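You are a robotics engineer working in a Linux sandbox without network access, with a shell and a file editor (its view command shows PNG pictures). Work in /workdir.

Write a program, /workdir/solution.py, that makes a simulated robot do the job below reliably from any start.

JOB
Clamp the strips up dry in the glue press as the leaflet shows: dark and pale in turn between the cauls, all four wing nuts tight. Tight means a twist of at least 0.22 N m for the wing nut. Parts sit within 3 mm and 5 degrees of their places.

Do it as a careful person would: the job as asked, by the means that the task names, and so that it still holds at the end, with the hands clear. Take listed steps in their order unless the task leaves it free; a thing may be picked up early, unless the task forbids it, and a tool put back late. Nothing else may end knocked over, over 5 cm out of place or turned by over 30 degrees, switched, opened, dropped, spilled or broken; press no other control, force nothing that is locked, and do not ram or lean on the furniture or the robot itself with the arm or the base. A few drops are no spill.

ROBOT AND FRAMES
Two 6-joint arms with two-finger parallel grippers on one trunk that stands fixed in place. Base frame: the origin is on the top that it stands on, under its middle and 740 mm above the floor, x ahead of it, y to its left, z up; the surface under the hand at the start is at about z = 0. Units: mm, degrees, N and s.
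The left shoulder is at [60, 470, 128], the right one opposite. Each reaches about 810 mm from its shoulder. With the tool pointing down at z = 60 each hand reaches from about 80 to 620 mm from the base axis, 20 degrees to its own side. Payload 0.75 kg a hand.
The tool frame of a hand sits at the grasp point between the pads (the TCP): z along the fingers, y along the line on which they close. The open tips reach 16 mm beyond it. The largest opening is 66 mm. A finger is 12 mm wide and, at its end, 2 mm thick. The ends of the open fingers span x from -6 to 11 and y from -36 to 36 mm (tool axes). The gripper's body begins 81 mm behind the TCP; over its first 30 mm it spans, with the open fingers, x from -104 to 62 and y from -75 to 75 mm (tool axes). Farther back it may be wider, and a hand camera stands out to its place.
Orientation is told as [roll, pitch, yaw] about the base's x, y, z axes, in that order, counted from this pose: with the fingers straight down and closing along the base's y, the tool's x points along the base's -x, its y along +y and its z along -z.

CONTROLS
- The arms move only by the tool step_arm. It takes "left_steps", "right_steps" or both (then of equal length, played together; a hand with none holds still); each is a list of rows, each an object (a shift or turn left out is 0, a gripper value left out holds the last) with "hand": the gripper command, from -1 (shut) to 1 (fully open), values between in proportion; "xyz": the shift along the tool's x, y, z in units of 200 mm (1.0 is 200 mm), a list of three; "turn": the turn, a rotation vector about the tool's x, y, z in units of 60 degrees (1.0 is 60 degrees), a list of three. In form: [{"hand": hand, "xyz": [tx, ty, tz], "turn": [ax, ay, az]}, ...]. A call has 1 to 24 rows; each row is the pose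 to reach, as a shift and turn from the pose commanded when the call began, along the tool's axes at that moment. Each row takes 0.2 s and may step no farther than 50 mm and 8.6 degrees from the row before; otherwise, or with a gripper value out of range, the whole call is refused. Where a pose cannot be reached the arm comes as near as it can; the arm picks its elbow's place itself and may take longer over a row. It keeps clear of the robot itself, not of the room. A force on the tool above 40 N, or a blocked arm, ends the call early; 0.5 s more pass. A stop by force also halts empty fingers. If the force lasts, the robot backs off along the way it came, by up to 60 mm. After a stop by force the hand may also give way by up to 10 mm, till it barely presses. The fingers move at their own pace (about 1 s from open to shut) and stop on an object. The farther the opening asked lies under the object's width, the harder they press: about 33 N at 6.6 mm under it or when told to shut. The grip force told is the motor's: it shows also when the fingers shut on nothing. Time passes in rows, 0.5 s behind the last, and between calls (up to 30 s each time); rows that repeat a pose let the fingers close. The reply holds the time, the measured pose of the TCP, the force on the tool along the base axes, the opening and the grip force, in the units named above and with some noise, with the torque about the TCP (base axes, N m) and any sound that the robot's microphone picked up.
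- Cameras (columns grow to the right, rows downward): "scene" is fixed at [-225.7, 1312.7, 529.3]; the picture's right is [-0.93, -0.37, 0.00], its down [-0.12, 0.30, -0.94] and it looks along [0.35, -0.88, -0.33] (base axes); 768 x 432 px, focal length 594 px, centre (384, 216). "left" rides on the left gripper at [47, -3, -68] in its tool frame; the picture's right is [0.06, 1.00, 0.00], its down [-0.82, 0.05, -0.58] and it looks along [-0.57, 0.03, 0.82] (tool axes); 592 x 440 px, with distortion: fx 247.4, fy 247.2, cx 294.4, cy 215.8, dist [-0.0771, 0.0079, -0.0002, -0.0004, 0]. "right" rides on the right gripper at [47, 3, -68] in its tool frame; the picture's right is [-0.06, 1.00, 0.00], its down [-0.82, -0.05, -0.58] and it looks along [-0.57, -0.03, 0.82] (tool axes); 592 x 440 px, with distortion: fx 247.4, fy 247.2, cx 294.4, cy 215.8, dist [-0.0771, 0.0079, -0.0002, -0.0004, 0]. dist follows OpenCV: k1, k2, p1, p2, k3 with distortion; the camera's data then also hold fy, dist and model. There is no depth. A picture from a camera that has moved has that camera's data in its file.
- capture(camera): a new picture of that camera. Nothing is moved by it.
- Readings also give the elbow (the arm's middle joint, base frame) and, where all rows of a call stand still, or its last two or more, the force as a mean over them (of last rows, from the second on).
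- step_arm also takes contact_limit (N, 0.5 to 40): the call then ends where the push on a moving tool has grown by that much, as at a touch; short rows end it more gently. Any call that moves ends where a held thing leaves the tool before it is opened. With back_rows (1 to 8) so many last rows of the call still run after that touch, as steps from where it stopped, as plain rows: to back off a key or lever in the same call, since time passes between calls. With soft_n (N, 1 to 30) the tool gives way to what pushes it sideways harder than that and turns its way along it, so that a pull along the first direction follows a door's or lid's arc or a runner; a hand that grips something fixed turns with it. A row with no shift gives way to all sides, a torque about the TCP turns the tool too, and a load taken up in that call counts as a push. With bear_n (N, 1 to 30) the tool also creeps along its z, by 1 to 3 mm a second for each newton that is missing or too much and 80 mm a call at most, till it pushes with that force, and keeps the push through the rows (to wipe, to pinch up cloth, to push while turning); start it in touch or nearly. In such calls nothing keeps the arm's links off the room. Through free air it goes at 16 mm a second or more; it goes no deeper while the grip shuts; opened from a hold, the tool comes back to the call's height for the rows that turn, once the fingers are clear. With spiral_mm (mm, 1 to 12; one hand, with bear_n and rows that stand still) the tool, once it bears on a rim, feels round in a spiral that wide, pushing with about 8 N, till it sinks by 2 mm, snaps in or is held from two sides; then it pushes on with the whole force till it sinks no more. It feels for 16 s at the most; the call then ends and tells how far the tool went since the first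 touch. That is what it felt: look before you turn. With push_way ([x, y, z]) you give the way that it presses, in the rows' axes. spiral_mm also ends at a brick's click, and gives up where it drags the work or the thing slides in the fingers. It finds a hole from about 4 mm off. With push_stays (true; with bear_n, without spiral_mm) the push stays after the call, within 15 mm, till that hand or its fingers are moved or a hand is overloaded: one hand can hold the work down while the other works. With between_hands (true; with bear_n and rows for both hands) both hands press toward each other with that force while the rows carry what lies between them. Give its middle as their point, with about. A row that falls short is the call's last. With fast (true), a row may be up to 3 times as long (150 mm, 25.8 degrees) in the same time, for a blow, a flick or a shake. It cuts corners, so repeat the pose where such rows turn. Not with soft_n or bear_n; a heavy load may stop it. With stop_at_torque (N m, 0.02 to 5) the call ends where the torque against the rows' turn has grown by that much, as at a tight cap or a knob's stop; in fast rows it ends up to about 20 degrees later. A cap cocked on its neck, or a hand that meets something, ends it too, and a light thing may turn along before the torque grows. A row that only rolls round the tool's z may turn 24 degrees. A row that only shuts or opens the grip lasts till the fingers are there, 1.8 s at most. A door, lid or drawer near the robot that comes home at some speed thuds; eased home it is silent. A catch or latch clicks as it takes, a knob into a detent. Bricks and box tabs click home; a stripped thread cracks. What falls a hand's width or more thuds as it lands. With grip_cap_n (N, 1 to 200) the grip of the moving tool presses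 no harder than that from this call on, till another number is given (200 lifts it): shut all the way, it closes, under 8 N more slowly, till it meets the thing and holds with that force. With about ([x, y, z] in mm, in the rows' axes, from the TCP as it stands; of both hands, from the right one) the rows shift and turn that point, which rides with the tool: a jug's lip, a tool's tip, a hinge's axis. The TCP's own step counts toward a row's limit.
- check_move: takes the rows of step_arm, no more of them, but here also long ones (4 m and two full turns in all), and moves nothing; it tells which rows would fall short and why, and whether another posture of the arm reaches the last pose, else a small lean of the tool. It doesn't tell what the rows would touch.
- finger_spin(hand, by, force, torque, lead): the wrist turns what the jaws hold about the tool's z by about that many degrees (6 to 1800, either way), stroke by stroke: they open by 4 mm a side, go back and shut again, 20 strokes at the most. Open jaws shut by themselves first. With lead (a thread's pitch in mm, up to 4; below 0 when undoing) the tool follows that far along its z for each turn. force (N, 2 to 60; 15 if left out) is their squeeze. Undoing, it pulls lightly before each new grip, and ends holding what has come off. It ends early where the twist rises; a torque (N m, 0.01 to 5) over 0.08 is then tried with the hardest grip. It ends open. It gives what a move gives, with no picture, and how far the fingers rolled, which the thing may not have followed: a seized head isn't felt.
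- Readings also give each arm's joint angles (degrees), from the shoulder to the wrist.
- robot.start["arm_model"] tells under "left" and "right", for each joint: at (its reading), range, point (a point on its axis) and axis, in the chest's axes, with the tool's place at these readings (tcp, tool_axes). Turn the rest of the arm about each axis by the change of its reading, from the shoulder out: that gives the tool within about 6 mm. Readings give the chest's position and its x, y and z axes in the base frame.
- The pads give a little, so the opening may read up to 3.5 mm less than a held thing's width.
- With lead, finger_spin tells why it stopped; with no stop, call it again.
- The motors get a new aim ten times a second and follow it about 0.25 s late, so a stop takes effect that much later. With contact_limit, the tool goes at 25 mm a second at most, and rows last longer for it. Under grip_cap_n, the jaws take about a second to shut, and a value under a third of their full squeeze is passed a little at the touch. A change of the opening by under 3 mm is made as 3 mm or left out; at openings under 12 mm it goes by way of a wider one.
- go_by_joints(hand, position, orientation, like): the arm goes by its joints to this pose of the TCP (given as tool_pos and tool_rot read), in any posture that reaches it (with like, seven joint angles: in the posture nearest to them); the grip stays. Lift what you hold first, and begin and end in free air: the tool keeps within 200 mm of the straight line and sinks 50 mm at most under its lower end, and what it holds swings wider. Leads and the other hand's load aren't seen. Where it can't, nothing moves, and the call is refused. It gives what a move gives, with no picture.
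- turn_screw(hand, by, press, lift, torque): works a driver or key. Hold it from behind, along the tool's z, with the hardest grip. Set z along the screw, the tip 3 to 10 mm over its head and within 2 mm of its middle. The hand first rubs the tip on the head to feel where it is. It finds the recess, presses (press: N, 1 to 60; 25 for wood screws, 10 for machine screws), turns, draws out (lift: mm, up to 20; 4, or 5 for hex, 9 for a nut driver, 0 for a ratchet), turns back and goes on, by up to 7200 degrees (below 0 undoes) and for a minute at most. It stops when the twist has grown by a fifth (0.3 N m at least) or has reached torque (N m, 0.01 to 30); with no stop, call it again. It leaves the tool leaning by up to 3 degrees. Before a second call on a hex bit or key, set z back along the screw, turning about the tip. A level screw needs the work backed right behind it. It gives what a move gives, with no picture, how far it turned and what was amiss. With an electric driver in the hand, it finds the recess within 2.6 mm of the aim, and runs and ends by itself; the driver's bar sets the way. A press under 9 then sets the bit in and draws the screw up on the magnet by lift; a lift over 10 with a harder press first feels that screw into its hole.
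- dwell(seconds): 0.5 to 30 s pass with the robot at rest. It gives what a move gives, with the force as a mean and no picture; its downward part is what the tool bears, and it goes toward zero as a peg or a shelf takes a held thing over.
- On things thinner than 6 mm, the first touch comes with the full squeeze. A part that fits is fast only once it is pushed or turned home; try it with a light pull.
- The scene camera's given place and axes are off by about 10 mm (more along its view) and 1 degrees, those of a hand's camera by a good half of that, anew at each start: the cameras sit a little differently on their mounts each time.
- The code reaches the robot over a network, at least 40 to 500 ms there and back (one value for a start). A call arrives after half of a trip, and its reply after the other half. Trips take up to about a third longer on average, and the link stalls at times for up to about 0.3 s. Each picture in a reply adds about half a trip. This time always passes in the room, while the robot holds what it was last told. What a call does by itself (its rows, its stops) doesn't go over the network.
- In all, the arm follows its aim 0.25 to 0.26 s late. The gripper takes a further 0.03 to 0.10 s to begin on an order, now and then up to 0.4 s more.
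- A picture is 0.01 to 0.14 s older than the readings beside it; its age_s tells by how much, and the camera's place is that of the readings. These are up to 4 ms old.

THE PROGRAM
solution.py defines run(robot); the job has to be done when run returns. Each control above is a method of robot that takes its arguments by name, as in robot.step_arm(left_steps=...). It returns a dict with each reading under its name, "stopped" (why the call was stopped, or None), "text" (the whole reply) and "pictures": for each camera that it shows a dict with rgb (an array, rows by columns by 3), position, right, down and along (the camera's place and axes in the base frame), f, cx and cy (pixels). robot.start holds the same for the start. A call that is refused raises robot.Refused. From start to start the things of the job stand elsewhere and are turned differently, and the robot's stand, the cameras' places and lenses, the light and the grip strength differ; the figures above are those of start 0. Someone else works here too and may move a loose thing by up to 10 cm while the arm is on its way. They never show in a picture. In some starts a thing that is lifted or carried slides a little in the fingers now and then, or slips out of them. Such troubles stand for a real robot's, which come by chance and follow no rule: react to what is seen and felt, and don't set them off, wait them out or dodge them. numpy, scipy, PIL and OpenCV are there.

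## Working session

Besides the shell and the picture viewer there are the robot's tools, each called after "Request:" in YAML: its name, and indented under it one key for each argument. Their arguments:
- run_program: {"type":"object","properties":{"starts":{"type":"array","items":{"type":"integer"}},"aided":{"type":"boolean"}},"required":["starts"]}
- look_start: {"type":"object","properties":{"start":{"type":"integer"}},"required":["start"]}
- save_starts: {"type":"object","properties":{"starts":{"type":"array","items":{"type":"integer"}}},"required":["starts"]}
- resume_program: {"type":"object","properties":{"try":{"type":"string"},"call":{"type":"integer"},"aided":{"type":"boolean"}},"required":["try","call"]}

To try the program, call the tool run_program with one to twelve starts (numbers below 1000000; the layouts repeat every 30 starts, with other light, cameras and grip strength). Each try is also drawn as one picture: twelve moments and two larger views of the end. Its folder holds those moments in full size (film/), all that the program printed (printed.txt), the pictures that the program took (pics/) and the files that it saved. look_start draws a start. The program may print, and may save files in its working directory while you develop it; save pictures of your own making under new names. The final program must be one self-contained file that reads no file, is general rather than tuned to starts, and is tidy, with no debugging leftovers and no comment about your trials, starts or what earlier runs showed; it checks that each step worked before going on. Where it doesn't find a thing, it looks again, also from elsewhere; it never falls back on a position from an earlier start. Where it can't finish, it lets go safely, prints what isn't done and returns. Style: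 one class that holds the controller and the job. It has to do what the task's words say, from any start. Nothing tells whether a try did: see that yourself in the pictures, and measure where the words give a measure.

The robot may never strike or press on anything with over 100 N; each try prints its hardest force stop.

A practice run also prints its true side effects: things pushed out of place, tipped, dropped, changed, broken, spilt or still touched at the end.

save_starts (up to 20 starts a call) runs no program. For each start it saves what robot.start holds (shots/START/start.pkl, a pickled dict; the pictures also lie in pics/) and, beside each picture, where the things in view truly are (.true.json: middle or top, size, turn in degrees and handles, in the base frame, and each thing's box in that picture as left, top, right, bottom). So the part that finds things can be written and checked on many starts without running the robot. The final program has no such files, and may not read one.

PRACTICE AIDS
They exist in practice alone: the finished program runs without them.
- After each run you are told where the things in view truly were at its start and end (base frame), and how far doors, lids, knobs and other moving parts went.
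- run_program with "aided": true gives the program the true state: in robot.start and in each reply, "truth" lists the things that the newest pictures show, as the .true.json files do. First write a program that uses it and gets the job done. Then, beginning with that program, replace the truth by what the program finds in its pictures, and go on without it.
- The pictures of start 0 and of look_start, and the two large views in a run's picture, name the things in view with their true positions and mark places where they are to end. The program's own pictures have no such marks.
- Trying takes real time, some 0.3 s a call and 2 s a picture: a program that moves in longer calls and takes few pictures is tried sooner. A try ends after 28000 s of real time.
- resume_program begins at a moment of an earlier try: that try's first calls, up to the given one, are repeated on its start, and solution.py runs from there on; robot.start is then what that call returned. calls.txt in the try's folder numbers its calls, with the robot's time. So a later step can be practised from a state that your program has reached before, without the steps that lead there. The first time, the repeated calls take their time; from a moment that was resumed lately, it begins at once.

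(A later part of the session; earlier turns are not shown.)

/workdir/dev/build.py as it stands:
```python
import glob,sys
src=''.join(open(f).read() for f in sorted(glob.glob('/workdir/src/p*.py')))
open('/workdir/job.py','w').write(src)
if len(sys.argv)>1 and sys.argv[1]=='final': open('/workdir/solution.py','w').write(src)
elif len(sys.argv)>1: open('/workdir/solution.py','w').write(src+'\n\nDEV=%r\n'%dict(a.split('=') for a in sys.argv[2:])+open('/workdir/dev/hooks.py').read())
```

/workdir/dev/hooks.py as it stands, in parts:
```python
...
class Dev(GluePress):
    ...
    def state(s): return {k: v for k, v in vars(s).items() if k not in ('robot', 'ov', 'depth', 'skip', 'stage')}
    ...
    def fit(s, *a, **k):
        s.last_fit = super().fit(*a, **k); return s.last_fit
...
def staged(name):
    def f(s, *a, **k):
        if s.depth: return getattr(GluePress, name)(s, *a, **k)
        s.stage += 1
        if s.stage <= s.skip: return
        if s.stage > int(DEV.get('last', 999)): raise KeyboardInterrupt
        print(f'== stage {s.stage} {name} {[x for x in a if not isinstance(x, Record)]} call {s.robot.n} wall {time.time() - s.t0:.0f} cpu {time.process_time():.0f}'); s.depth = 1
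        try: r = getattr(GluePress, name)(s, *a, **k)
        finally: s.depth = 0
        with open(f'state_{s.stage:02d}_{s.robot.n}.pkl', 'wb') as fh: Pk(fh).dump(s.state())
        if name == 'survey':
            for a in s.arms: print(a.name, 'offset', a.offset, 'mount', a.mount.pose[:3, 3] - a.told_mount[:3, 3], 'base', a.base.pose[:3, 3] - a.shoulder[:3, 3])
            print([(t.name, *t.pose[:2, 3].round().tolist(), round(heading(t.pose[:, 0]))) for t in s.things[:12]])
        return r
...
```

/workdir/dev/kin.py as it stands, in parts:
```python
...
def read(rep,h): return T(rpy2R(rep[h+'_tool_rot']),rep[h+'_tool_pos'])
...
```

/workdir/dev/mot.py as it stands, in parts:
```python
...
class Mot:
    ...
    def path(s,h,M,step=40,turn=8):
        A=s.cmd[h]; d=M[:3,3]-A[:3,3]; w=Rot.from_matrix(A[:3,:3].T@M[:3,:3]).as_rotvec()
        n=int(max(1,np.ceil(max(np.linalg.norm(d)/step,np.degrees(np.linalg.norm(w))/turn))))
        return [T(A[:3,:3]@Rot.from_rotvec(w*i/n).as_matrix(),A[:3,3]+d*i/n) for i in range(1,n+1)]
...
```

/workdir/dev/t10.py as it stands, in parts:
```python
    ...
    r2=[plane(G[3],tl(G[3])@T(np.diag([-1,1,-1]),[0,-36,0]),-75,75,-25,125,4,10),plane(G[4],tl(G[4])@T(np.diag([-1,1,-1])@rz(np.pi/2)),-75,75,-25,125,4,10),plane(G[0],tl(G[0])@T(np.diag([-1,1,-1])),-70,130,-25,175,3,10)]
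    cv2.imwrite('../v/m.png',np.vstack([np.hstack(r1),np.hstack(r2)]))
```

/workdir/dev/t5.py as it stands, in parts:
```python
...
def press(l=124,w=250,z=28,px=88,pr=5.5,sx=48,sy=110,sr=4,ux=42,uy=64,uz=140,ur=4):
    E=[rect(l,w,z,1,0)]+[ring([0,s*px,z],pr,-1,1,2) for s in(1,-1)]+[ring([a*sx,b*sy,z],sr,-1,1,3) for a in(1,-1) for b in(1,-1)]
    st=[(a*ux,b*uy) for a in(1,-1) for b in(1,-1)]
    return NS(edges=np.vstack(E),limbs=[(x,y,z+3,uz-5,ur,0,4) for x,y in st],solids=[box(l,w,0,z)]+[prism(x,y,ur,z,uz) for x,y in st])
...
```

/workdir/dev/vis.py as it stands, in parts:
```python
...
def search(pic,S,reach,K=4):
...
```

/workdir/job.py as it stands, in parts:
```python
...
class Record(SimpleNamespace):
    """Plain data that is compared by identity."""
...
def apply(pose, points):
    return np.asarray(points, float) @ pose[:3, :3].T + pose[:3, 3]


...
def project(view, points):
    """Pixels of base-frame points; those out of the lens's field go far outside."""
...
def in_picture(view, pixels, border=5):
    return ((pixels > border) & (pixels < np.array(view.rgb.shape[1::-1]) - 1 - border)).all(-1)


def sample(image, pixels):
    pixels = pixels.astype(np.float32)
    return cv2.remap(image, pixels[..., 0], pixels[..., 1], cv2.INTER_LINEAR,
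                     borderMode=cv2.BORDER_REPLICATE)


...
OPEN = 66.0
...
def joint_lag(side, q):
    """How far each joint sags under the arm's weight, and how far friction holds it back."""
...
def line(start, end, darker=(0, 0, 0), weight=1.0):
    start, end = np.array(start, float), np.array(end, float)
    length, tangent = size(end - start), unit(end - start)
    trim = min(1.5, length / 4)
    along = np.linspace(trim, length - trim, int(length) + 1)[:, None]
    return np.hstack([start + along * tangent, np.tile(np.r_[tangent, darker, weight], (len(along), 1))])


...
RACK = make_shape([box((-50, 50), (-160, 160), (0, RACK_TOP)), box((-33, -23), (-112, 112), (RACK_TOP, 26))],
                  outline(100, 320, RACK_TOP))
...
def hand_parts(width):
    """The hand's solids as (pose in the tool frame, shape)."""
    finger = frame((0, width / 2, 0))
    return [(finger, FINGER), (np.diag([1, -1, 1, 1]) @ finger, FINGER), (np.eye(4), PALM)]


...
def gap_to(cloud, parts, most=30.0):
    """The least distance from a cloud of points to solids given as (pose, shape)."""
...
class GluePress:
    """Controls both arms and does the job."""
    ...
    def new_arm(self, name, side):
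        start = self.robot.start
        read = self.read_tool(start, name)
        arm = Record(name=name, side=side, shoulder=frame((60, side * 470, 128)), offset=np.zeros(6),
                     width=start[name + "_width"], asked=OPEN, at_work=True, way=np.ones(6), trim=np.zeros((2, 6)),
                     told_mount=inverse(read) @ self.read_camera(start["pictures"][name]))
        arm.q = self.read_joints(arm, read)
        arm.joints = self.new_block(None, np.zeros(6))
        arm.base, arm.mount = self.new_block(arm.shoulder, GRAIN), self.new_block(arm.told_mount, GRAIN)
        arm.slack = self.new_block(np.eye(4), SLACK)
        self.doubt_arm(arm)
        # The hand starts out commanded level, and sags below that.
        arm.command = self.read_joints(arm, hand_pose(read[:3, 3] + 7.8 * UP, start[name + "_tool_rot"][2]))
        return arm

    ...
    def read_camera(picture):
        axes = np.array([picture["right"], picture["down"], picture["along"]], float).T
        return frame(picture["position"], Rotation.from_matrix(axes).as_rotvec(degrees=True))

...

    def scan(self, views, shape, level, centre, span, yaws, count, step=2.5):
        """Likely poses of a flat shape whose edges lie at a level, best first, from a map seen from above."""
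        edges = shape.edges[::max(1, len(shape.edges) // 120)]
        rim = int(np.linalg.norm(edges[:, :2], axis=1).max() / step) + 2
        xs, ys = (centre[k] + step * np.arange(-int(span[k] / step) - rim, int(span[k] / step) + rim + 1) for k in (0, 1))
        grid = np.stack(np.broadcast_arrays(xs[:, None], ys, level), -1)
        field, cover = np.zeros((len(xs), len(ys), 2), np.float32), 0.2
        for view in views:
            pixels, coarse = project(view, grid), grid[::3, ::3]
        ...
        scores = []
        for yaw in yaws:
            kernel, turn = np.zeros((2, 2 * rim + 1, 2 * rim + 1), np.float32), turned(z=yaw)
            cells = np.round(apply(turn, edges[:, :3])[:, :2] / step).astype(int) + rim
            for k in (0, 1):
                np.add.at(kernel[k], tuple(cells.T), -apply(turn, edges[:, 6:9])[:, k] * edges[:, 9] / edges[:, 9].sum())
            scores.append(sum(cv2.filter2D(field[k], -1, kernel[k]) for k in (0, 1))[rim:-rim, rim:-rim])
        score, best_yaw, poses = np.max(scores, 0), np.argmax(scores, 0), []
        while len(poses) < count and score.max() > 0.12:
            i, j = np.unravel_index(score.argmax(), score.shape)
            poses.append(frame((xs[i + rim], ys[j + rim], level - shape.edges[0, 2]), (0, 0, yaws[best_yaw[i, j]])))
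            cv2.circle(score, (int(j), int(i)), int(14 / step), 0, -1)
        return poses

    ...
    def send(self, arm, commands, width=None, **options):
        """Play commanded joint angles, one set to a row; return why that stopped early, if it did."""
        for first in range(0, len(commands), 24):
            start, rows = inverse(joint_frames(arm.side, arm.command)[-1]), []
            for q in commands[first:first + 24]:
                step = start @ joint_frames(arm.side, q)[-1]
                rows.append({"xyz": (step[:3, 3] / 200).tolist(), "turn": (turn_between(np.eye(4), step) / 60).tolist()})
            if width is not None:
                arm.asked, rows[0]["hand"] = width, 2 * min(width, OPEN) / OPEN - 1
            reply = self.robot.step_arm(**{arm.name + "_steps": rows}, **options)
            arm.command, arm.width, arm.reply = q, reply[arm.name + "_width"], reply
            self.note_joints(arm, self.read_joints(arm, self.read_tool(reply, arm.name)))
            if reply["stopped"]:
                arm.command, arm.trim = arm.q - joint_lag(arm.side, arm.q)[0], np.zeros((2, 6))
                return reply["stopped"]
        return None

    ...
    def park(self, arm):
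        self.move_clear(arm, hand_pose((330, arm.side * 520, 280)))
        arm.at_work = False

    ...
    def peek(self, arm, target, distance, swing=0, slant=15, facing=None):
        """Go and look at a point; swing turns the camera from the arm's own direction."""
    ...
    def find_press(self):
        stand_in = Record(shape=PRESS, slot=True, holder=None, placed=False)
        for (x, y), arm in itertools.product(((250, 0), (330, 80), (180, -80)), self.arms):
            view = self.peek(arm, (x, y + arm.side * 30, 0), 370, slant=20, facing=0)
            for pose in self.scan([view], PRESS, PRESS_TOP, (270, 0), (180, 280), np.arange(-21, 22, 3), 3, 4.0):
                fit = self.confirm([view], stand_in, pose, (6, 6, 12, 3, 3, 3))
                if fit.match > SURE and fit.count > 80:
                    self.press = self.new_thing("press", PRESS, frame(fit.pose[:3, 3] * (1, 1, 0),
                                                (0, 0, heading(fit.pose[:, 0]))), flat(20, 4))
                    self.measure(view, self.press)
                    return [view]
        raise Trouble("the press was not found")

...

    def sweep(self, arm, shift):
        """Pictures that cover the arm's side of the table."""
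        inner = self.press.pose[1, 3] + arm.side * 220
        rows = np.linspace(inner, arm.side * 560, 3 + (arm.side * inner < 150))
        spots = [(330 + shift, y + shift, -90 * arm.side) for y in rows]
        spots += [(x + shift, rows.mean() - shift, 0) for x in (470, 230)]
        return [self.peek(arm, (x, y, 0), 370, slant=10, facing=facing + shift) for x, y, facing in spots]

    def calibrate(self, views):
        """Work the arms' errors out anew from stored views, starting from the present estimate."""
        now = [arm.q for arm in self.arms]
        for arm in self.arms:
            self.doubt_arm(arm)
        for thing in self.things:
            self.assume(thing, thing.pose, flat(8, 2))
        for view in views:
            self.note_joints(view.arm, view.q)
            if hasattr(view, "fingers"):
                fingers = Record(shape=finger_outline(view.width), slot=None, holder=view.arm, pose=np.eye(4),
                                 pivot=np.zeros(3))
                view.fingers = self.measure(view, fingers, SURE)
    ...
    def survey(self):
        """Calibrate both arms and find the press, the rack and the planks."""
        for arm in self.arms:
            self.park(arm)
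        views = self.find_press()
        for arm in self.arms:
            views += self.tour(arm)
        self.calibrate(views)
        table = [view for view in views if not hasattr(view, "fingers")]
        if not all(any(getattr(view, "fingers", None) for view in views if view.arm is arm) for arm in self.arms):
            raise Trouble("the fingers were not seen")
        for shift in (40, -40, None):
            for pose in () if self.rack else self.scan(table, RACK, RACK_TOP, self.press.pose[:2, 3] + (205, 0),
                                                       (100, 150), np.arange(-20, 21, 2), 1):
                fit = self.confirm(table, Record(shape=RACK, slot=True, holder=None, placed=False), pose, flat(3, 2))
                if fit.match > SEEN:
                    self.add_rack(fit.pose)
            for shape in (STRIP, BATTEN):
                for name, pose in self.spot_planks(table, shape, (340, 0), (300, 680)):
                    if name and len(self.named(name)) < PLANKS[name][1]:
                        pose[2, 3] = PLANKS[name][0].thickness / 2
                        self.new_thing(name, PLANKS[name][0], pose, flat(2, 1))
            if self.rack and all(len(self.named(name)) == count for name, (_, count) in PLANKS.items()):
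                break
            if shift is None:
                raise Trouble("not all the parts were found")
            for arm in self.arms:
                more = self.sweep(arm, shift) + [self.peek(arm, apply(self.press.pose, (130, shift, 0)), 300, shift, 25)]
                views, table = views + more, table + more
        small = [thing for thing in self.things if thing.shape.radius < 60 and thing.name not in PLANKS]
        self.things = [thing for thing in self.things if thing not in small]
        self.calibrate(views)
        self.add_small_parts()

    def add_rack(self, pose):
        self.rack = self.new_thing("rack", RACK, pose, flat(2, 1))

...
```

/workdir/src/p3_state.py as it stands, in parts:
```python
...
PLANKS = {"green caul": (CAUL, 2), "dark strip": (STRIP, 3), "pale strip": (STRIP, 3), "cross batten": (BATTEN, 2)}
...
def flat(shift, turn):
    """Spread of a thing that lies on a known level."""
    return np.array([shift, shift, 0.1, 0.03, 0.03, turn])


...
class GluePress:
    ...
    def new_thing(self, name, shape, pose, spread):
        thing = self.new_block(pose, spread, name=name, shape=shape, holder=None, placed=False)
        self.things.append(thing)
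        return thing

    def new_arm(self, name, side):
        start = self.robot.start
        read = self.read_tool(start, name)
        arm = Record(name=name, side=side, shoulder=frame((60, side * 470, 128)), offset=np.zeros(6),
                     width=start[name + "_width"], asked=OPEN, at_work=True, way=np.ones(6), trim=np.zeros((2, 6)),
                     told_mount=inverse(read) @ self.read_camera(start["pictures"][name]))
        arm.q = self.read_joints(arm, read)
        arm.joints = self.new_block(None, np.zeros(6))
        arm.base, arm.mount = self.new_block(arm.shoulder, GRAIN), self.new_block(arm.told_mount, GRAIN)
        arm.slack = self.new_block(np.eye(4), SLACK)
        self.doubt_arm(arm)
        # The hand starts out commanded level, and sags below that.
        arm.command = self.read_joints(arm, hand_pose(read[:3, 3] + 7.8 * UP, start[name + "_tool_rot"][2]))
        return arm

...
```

View /workdir/runs/007_start0/film.png

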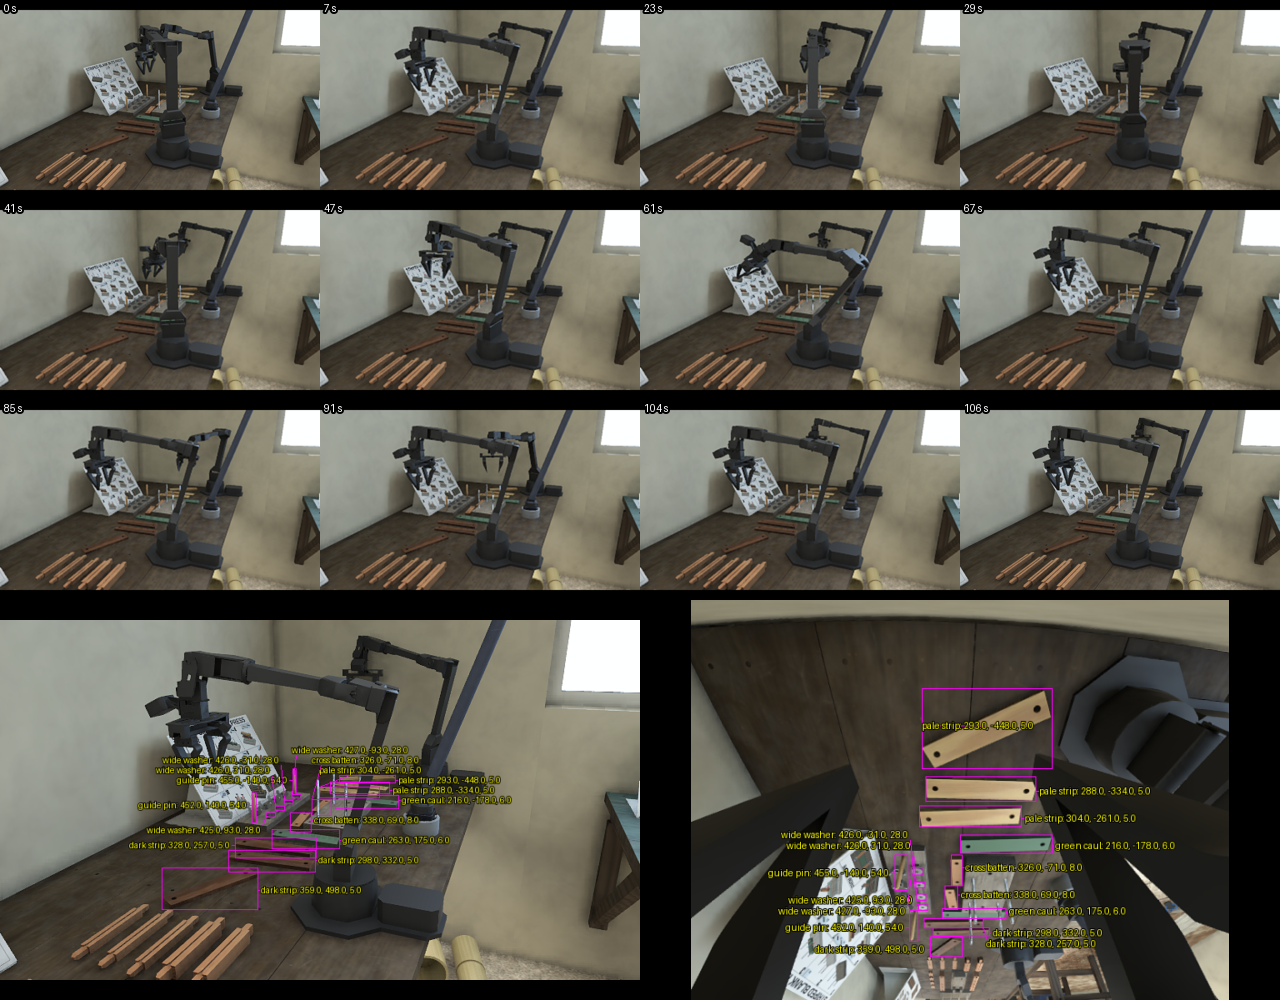

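```bash
cd /workdir; wc -l job.py; tail -5 runs/007_start0/moves.txt; ls runs/007_start0/ov; cat > dev/sheet.py <<'E'
import sys,cv2,glob,numpy as np
# sheet.py run cols scale n1 n2 ...   (n: call number, or a-b)
run,cols,k=sys.argv[1],int(sys.argv[2]),float(sys.argv[3]);F=sorted(glob.glob(f'/workdir/runs/{run}*/ov/*.jpg'));S=[]
for a in sys.argv[4:]:
    lo,hi=(a.split('-')*2)[:2];S+=[f for f in F if int(lo)<=int(f[-8:-4])<=int(hi)]
I=[]
for f in S:
    im=cv2.resize(cv2.imread(f),None,fx=k/2,fy=k/2,interpolation=cv2.INTER_AREA);cv2.putText(im,f[-8:-4],(5,20),0,.6,(0,255,255),2);I.append(im)
while len(I)%cols:I.append(0*I[0])
cv2.imwrite('/workdir/v/m.png',np.vstack([np.hstack(I[i:i+cols]) for i in range(0,len(I),cols)]))
E
python3 dev/sheet.py 007 5 .55 0-60
```

```text
1197 job.py
43.000 -1.000 40.000 1.000 67.238 -16.634 112.872 -3.058 55.479 -0.832 66.285 18.671 63.428 1.152 93.317 134.403 66.187 18.751 63.341 1.130 93.469 134.280 65.920 18.484 62.127 1.251 93.495 134.552 -1.000 1.000 -1.000 1.000 1.000 1.000 0.754 -0.467 -0.225
45.000 -1.000 40.000 1.000 66.167 18.676 63.475 1.192 93.386 134.246 85.160 14.544 73.599 -21.842 89.020 82.658 85.200 14.822 73.401 -22.046 89.145 82.939 85.350 13.242 73.259 -22.162 88.970 82.352 1.000 -1.000 1.000 -1.000 -1.000 -1.000 0.452 0.636 -0.882
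47.000 -1.000 40.000 1.000 85.163 14.864 73.339 -22.016 89.203 82.841 63.302 3.383 86.813 -20.329 73.395 47.461 63.234 3.238 87.062 -20.415 72.903 47.521 63.075 2.098 86.548 -20.314 73.083 47.017 -1.000 -1.000 1.000 1.000 -1.000 -1.000 0.801 0.134 0.100
49.000 -1.000 40.000 1.000 63.241 3.327 86.869 -20.367 73.079 47.383 41.452 3.756 70.404 -5.712 107.467 -48.446 41.404 3.100 70.395 -5.446 107.478 -48.399 41.272 2.671 69.088 -5.500 107.612 -48.848 -1.000 -1.000 -1.000 1.000 1.000 -1.000 -1.990 -0.867 4.147
51.000 -1.000 40.000 1.000 41.552 3.255 70.218 -5.514 107.573 -48.301 14.417 -11.620 87.893 -6.230 104.695 -75.558 14.386 -11.482 87.893 -6.056 104.475 -75.420 14.251 -12.065 87.535 -6.175 104.714 -75.933 -1.000 -1.000 1.000 1.000 -1.000 -1.000 1.070 0.685 -0.709
0004.jpg
0006.jpg
0008.jpg
0010.jpg
0012.jpg
0014.jpg
0016.jpg
0018.jpg
0020.jpg
0022.jpg
0024.jpg
0026.jpg
0028.jpg
0031.jpg
0033.jpg
0036.jpg
0038.jpg
0040.jpg
0042.jpg
0044.jpg
0046.jpg
0048.jpg
0050.jpg
0052.jpg
```

View /workdir/v/m.png

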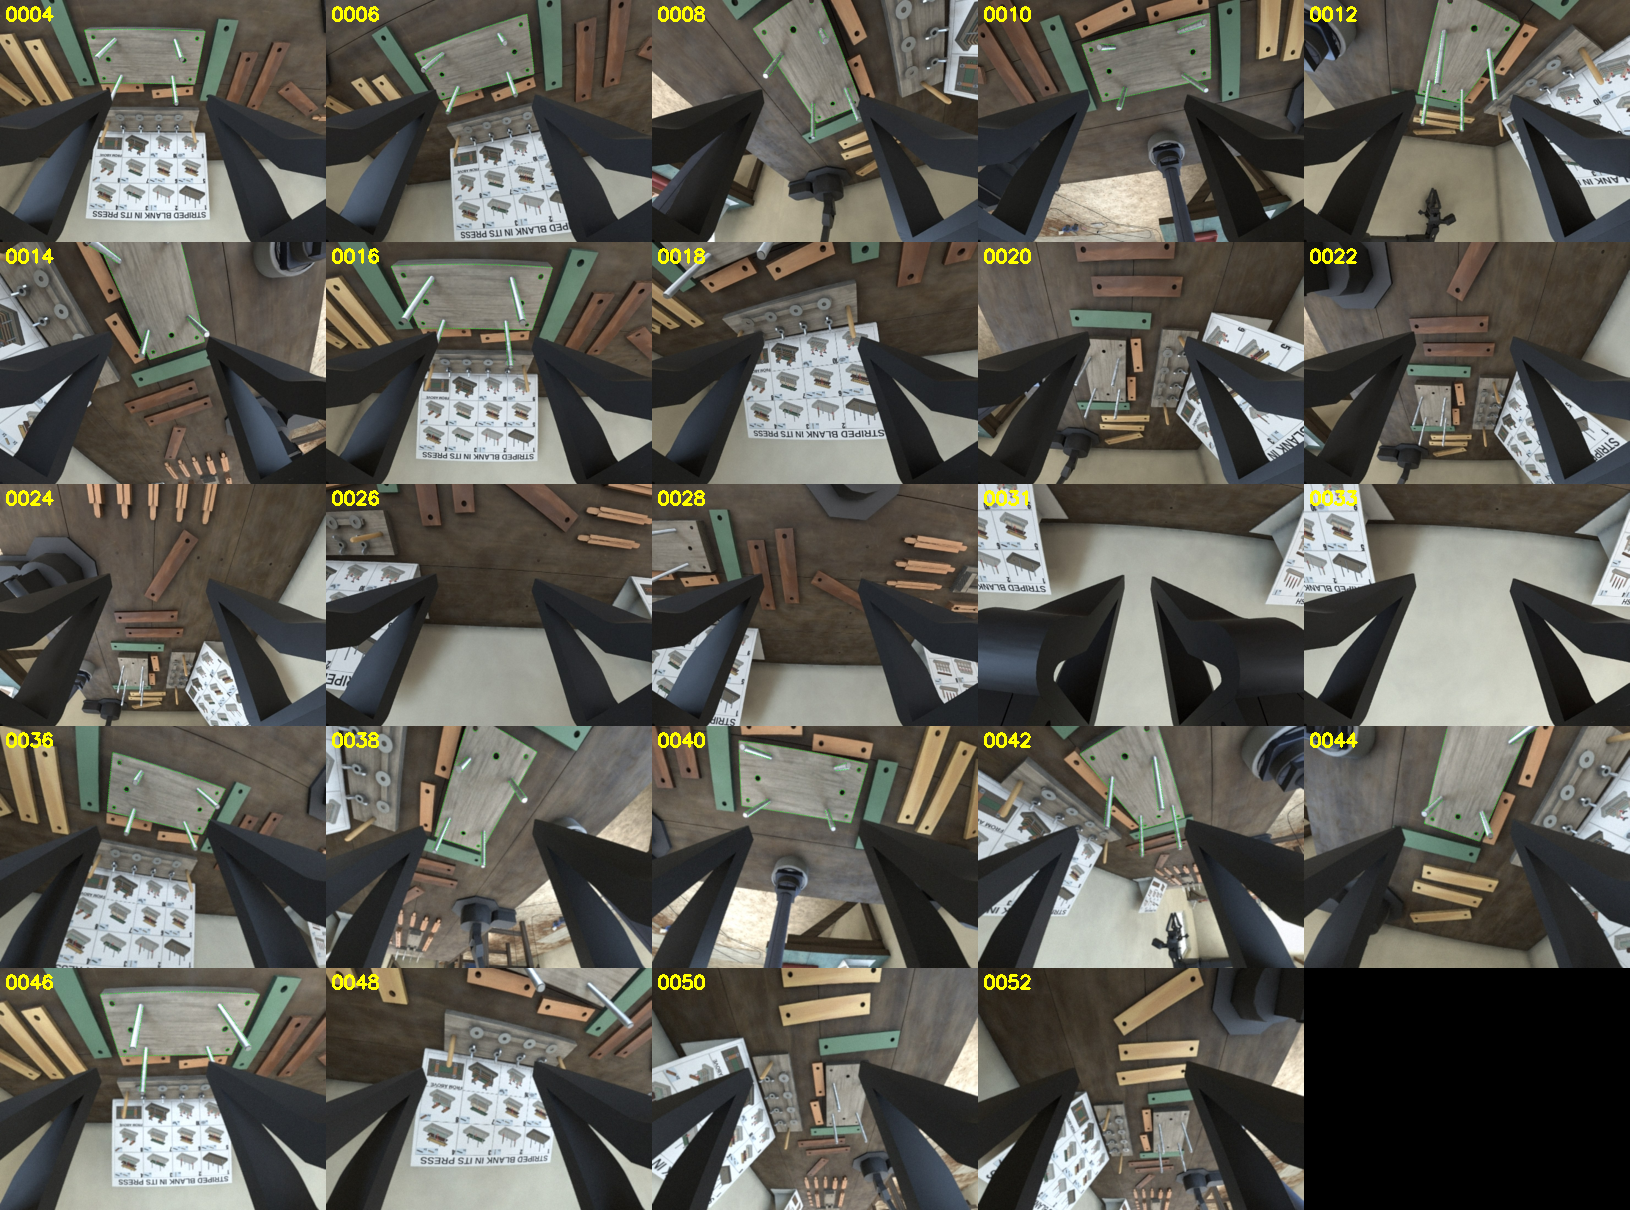

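```bash
cd /workdir/dev; python3 - <<'E'
import sys,pickle,json;sys.path.insert(0,'/workdir')
from job import *
ims=[]
for s in range(20):
    S=pickle.load(open(f'/workdir/shots/{s}/start.pkl','rb'));p=S['pictures']['scene']
    v=Record(camera=GluePress.read_camera(p),focal=np.array([p['f'],p['f']]),centre=np.array([p['cx'],p['cy']]),distortion=[0]*5,rgb=p['rgb'])
    xs,ys=np.arange(1000,-200,-5.),np.arange(1000,-1000,-5.);g=np.stack(np.broadcast_arrays(xs[:,None],ys,0.),-1);u=project(v,g)
    im=(sample(p['rgb'],u)*in_picture(v,u,0)[...,None])[:,:,::-1].copy()
    for y in(-600,-700,-800):cv2.line(im,((1000-y)//5,0),((1000-y)//5,240),(0,255,255) if y==-600 else (0,120,120),1)
    for x in(700,800):cv2.line(im,(0,(1000-x)//5),(400,(1000-x)//5),(0,120,120),1)
    t=json.load(open(f'/workdir/shots/{s}/pics/000_scene.true.json'))['things'];c=np.mean([x['centre'] for x in t if 'pin' in x['name']],0)
    lo=min(x['centre'][1]-abs(np.sin(np.radians(x['yaw'])))*x['size'][0]/2-abs(np.cos(np.radians(x['yaw'])))*x['size'][1]/2 for x in t)
    cv2.putText(im,f'{s} rack {c[0]:.0f},{c[1]:.0f} lo {lo:.0f}',(5,230),0,.5,(0,255,255),1);ims.append(im)
cv2.imwrite('../v/m.png',np.vstack([np.hstack(ims[i:i+4]) for i in range(0,20,4)]))
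E
```

```text
(no output)
```

View /workdir/v/m.png

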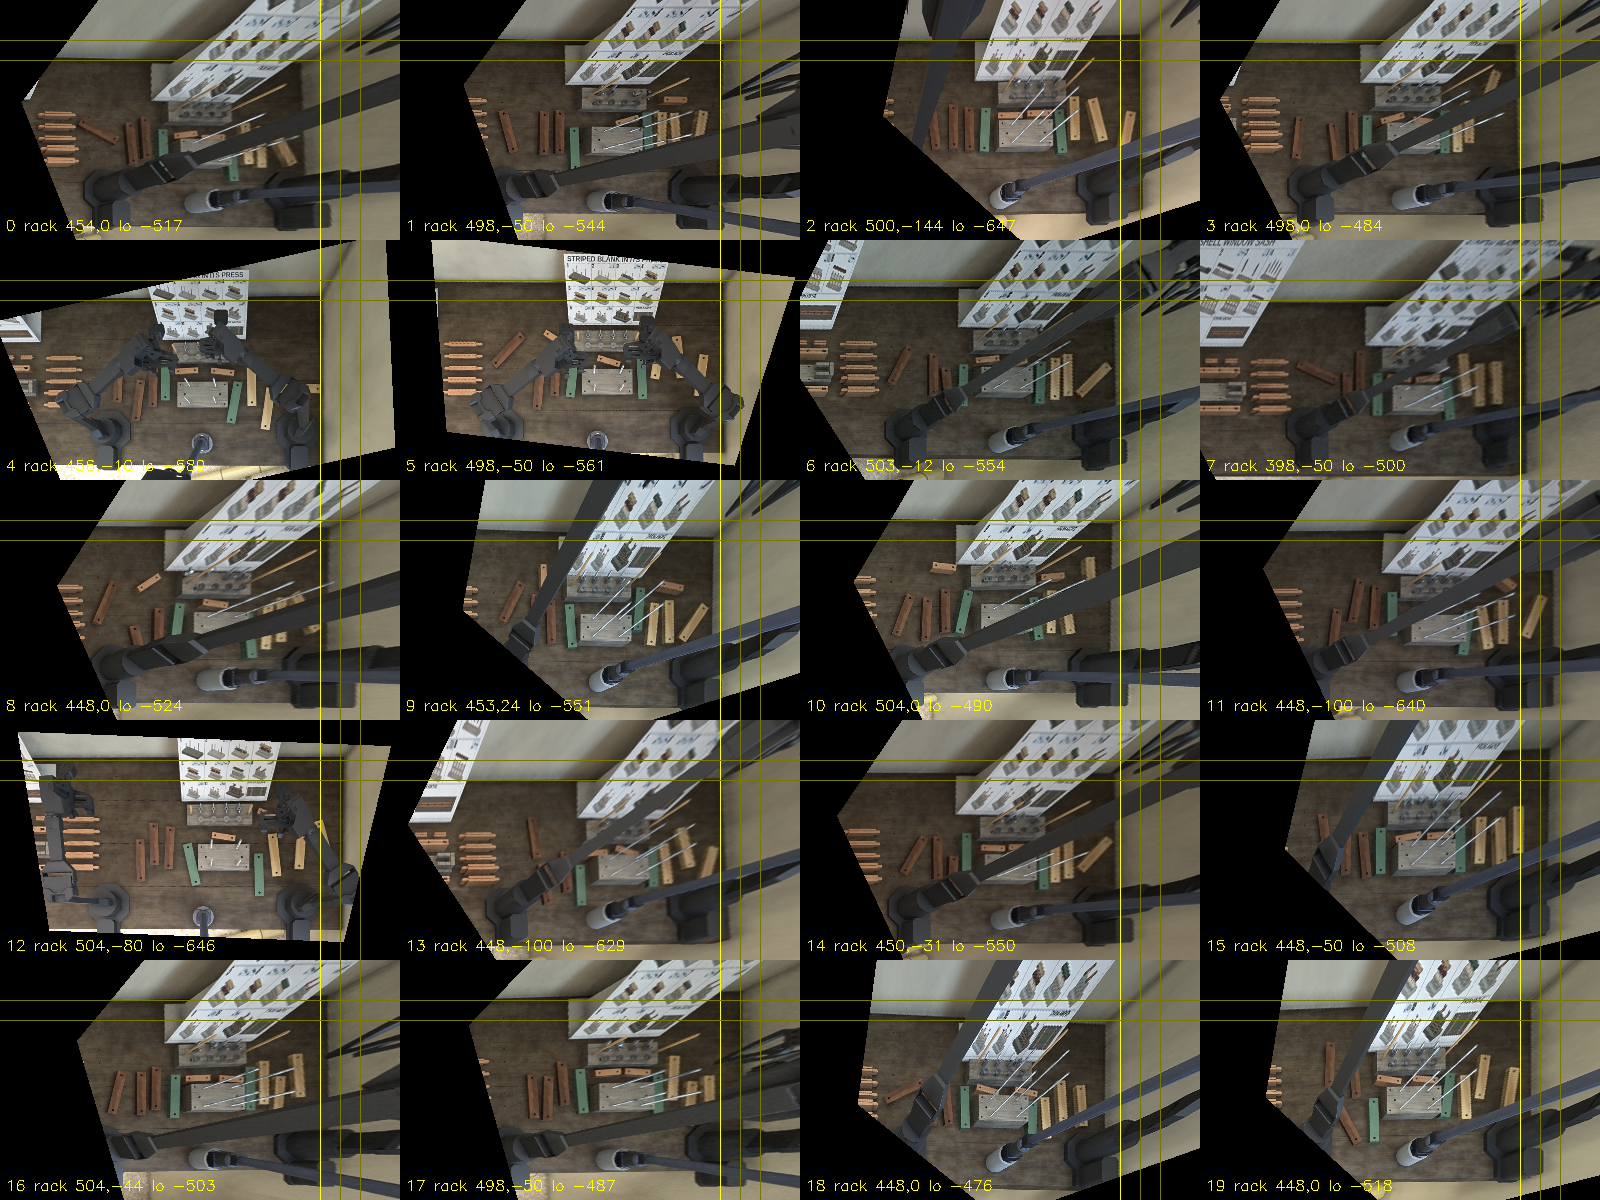

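```bash
cd /workdir
cat > dev/ed.py <<'E'
import glob
def rep(old,new,count=1):
    hits=[f for f in sorted(glob.glob('/workdir/src/p*.py')) if old in open(f).read()]
    assert len(hits)>=1,('not found',old[:80])
    n=sum(open(f).read().count(old) for f in hits)
    assert count==0 or n==count,('count',n,old[:80])
    for f in hits:
        s=open(f).read().replace(old,new);open(f,'w').write(s)
def func(name,new):
    """replace a whole def (method or function) by new text"""
    import re
    for f in sorted(glob.glob('/workdir/src/p*.py')):
        s=open(f).read();m=re.search(r'^( *)(@staticmethod\n *)?def '+name+r'\(',s,re.M)
        if m:
            ind=len(m.group(1));L=s[m.start():].split('\n');k=2 if m.group(2) else 1
            while k<len(L) and (not L[k].strip() or len(L[k])-len(L[k].lstrip())>ind):k+=1
            tail='\n'.join(L[k:]);new=new.strip('\n')
            open(f,'w').write(s[:m.start()]+(new+('\n\n' if ind and (tail.startswith(' ') or not tail) else '\n\n\n') if new else '')+tail);return
    raise KeyError(name)
E
cd dev; python3 - <<'E'
from ed import *
rep("arm.command, arm.trim = arm.q - joint_lag(arm.side, arm.q)[0], np.zeros((2, 6))","arm.command, arm.trim = arm.q, np.zeros((2, 6))")
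rep("(330, arm.side * 520, 280)","(320, arm.side * 460, 280)")
rep("asked=OPEN, at_work=True, way","asked=OPEN, at_work=True, wall=590.0,\n                     way")
func('room','''
    def room(self, cloud, tool, width, load=None):
        """Clearance of the hand, and of what it holds, from a cloud, the table and the side walls."""
        parts = [(tool @ pose, shape) for pose, shape in hand_parts(width) + ([(load.pose, load.shape)] if load else [])]
        corners = np.vstack([apply(pose, shape.corners) for pose, shape in parts])
        floor, walls = corners[:, 2].min(), [arm.wall - (arm.side * corners[:, 1]).max() for arm in self.arms]
        return min(gap_to(cloud, parts), max(floor, min(3 * floor, 6)), *walls)
''')
func('sweep','''
    def sweep(self, arm, shift):
        """Pictures that cover the arm's side of the table, the first of them looking outward."""
        inner = self.press.pose[1, 3] + arm.side * 220
        rows = np.linspace(arm.side * 430, inner, 2 + (arm.side * inner < 180))
        spots = [(350, arm.side * 560, 90 * arm.side, 25)] + [(330, y, -90 * arm.side, 10) for y in rows]
        spots += [(x, arm.side * 380, 0, 10) for x in (440, 240)]
        return [self.peek(arm, (x + shift, y + shift, 0), 370, slant=slant, facing=facing + shift)
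                for x, y, facing, slant in spots]

    def find_wall(self, arm, views):
        """How far out the table is free on an arm's side."""
        foot = Record(edges=line((-200, 0, 0), (200, 0, 0), (0, -arm.side, 0)), planes=[], rounds=(),
                      centre=np.zeros(3), radius=200.0)
        outermost = max((arm.side * apply(thing.pose, thing.shape.corners)[:, 1]).max() for thing in self.things)
        nearest = max(outermost + 8, 570)
        for pose in self.scan(views, foot, 0, (370, arm.side * (nearest + 130)), (1, 130), np.arange(-3, 4), 1, 0.4):
            return arm.side * pose[1, 3] - 8
        return nearest + 120
''')
rep("yaws, count, step=2.5):","yaws, count, least=0.12, step=2.5):")
rep("score.max() > 0.12","score.max() > least")
rep("np.arange(-21, 22, 3), 3, 4.0)","np.arange(-21, 22, 3), 3, step=4)")
rep('''        small = [thing for thing in self.things if thing.shape.radius < 60 and thing.name not in PLANKS]
        self.things = [thing for thing in self.things if thing not in small]
        self.calibrate(views)
''','''        self.calibrate(views)
        for arm in self.arms:
            arm.wall = self.find_wall(arm, table)
''')
rep("self.add_rack(fit.pose)",'self.rack = self.new_thing("rack", RACK, fit.pose, flat(2, 1))')
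func('add_rack','')
s=open('hooks.py').read().replace("print(a.name, 'offset'","print(a.name, 'wall', a.wall, 'offset'");open('hooks.py','w').write(s)
E
python3 build.py dev
```

```text
(no output)
```

Request:
run_program:
  starts: [0]

```text
start 0: the program ran to its end; ended at 176 s after 81 calls; force stops 0; side effects: press pin is still touched; picture: runs/008_start0/film.png
truly, at the start (base frame, mm): green caul middle [263.0, 175.0, 6.0], turned 1.0 degrees; dark strip middle [328.0, 257.0, 5.0], turned 3.0 degrees; pale strip middle [304.0, -261.0, 5.0], turned 4.0 degrees; dark strip middle [298.0, 332.0, 5.0], turned 5.0 degrees; pale strip middle [288.0, -334.0, 5.0], turned 0.0 degrees; dark strip middle [359.0, 498.0, 5.0], turned -117.0 degrees; pale strip middle [293.0, -448.0, 5.0], turned -152.0 degrees; green caul middle [216.0, -178.0, 6.0], turned 4.0 degrees; cross batten middle [338.0, 69.0, 8.0], turned -83.0 degrees; cross batten middle [326.0, -71.0, 8.0], turned -87.0 degrees; guide pin middle [452.0, 140.0, 54.0], turned -89.0 degrees; guide pin middle [455.0, -140.0, 54.0], turned -89.0 degrees; wide washer middle [425.0, 93.0, 28.0], turned -89.0 degrees; wide washer middle [426.0, 31.0, 28.0], turned -89.0 degrees; wide washer middle [426.0, -31.0, 28.0], turned -89.0 degrees; wide washer middle [427.0, -93.0, 28.0], turned -89.0 degrees
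truly, at the end (base frame, mm): green caul middle [263.0, 175.0, 6.0], turned 1.0 degrees; dark strip middle [328.0, 257.0, 5.0], turned 3.0 degrees; pale strip middle [304.0, -261.0, 5.0], turned 4.0 degrees; dark strip middle [298.0, 332.0, 5.0], turned 5.0 degrees; pale strip middle [288.0, -334.0, 5.0], turned 0.0 degrees; dark strip middle [359.0, 498.0, 5.0], turned -117.0 degrees; pale strip middle [293.0, -448.0, 5.0], turned -152.0 degrees; green caul middle [216.0, -178.0, 6.0], turned 4.0 degrees; cross batten middle [338.0, 69.0, 8.0], turned -83.0 degrees; cross batten middle [326.0, -71.0, 8.0], turned -87.0 degrees; guide pin middle [245.0, 88.0, 89.0], turned -60.0 degrees; guide pin middle [455.0, -140.0, 54.0], turned -89.0 degrees; wide washer middle [425.0, 93.0, 28.0], turned -89.0 degrees; wide washer middle [426.0, 31.0, 28.0], turned -89.0 degrees; wide washer middle [426.0, -31.0, 28.0], turned -89.0 degrees; wide washer middle [427.0, -93.0, 28.0], turned -89.0 degrees
== stage 1 survey [] call 0 wall 0 cpu 1
   [65] see fingers held: ok 0.87 n149 twist [-0.66  0.13  0.21  0.17 -0.02 -0.14]
left wall 733.1734395004007 offset [-0.07  0.15 -0.09 -0.49  0.09 -2.02] mount [-1.85  1.07 -0.11] base [-1.79  2.07  0.74]
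right wall 589.5 offset [-1.21  0.42  0.12  4.63 -0.27 -1.71] mount [-4.98  5.08 11.39] base [ 1.28 -3.21  0.57]
[('press', 242.0, 2.0, 0), ('rack', 454.0, 3.0, 1), ('pale strip', 289.0, -333.0, 0), ('pale strip', 305.0, -259.0, 5), ('green caul', 262.0, 178.0, 1), ('green caul', 216.0, -176.0, 4), ('pale strip', 295.0, -446.0, 28), ('dark strip', 326.0, 260.0, 4), ('dark strip', 357.0, 502.0, 63), ('dark strip', 297.0, 335.0, 5), ('cross batten', 338.0, 71.0, 98), ('cross batten', 326.0, -68.0, 93)]
== stage 2 set_pin [(0, 88)] call 65 wall 74 cpu 26
   [65] plan guide pin: left cost 0.5 gap 26.7 fall 0.0 open 26 | at [455. 140.  97.] lean 0 q6 -2 str 544 -> at [246.  89. 102.] lean 0 q6 51 str 461 (0.7s)
   [68] see guide pin: ok 0.69 n40 twist [ 0.53 -0.26 -0.35  0.   -0.3  -0.03]
   [70] see guide pin: ok 0.67 n54 twist [-0.58  0.4  -0.39  0.35  0.69  0.04]
   [72] settle 2 -> 1.50 (tol 1.2) [-1.9 -0.1  2. ] [ 0.9 -0.6  1.5] [-0.7  1.  -1.7]
   [74] settle 0 -> 0.78 (tol 0.8) [ 0.4  0.4 -1.1]
   [75] grip 8.5 force 33.7
   [77] see guide pin held: ok 0.66 n62 twist [ 0.69  0.11 -0.83 -0.19  0.28  0.03]
   [79] see guide pin held: ok 0.64 n70 twist [-0.5   0.03 -1.18  1.03  4.   -0.01]
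   [80] settle 0 -> 1.12 (tol 1.5) [ 0.3  0.2 -1.1]
   [81] see guide pin held: NO 0.57 n71 twist [-0.21  0.03 -0.79  0.1   2.41  0.03]
   [81] see guide pin held: NO 0.41 n56 twist [  0.65  -0.77  14.98   0.04 -15.69   0.78]
   [81] see guide pin held: NO 0.45 n69 twist [ 1.18 -1.78  8.24  0.97 -2.41 -0.2 ]
Traceback (most recent call last):
  File "solution.py", line 1303, in run
    else: job.work()
          ~~~~~~~~^^
  File "solution.py", line 1202, in work
    self.set_pin(hole)
    ~~~~~~~~~~~~^^^^^^
  File "solution.py", line 1285, in f
    try: r = getattr(GluePress, name)(s, *a, **k)
             ~~~~~~~~~~~~~~~~~~~~~~~~^^^^^^^^^^^^
  File "solution.py", line 1187, in set_pin
    self.check_hold(pin)
    ~~~~~~~~~~~~~~~^^^^^
  File "solution.py", line 1154, in check_hold
    raise Trouble(f"the {thing.name} is not seen in the fingers")
<run_path>.Trouble: the guide pin is not seen in the fingers

end: call 81 pics 34 wall 92 cpu 30
```

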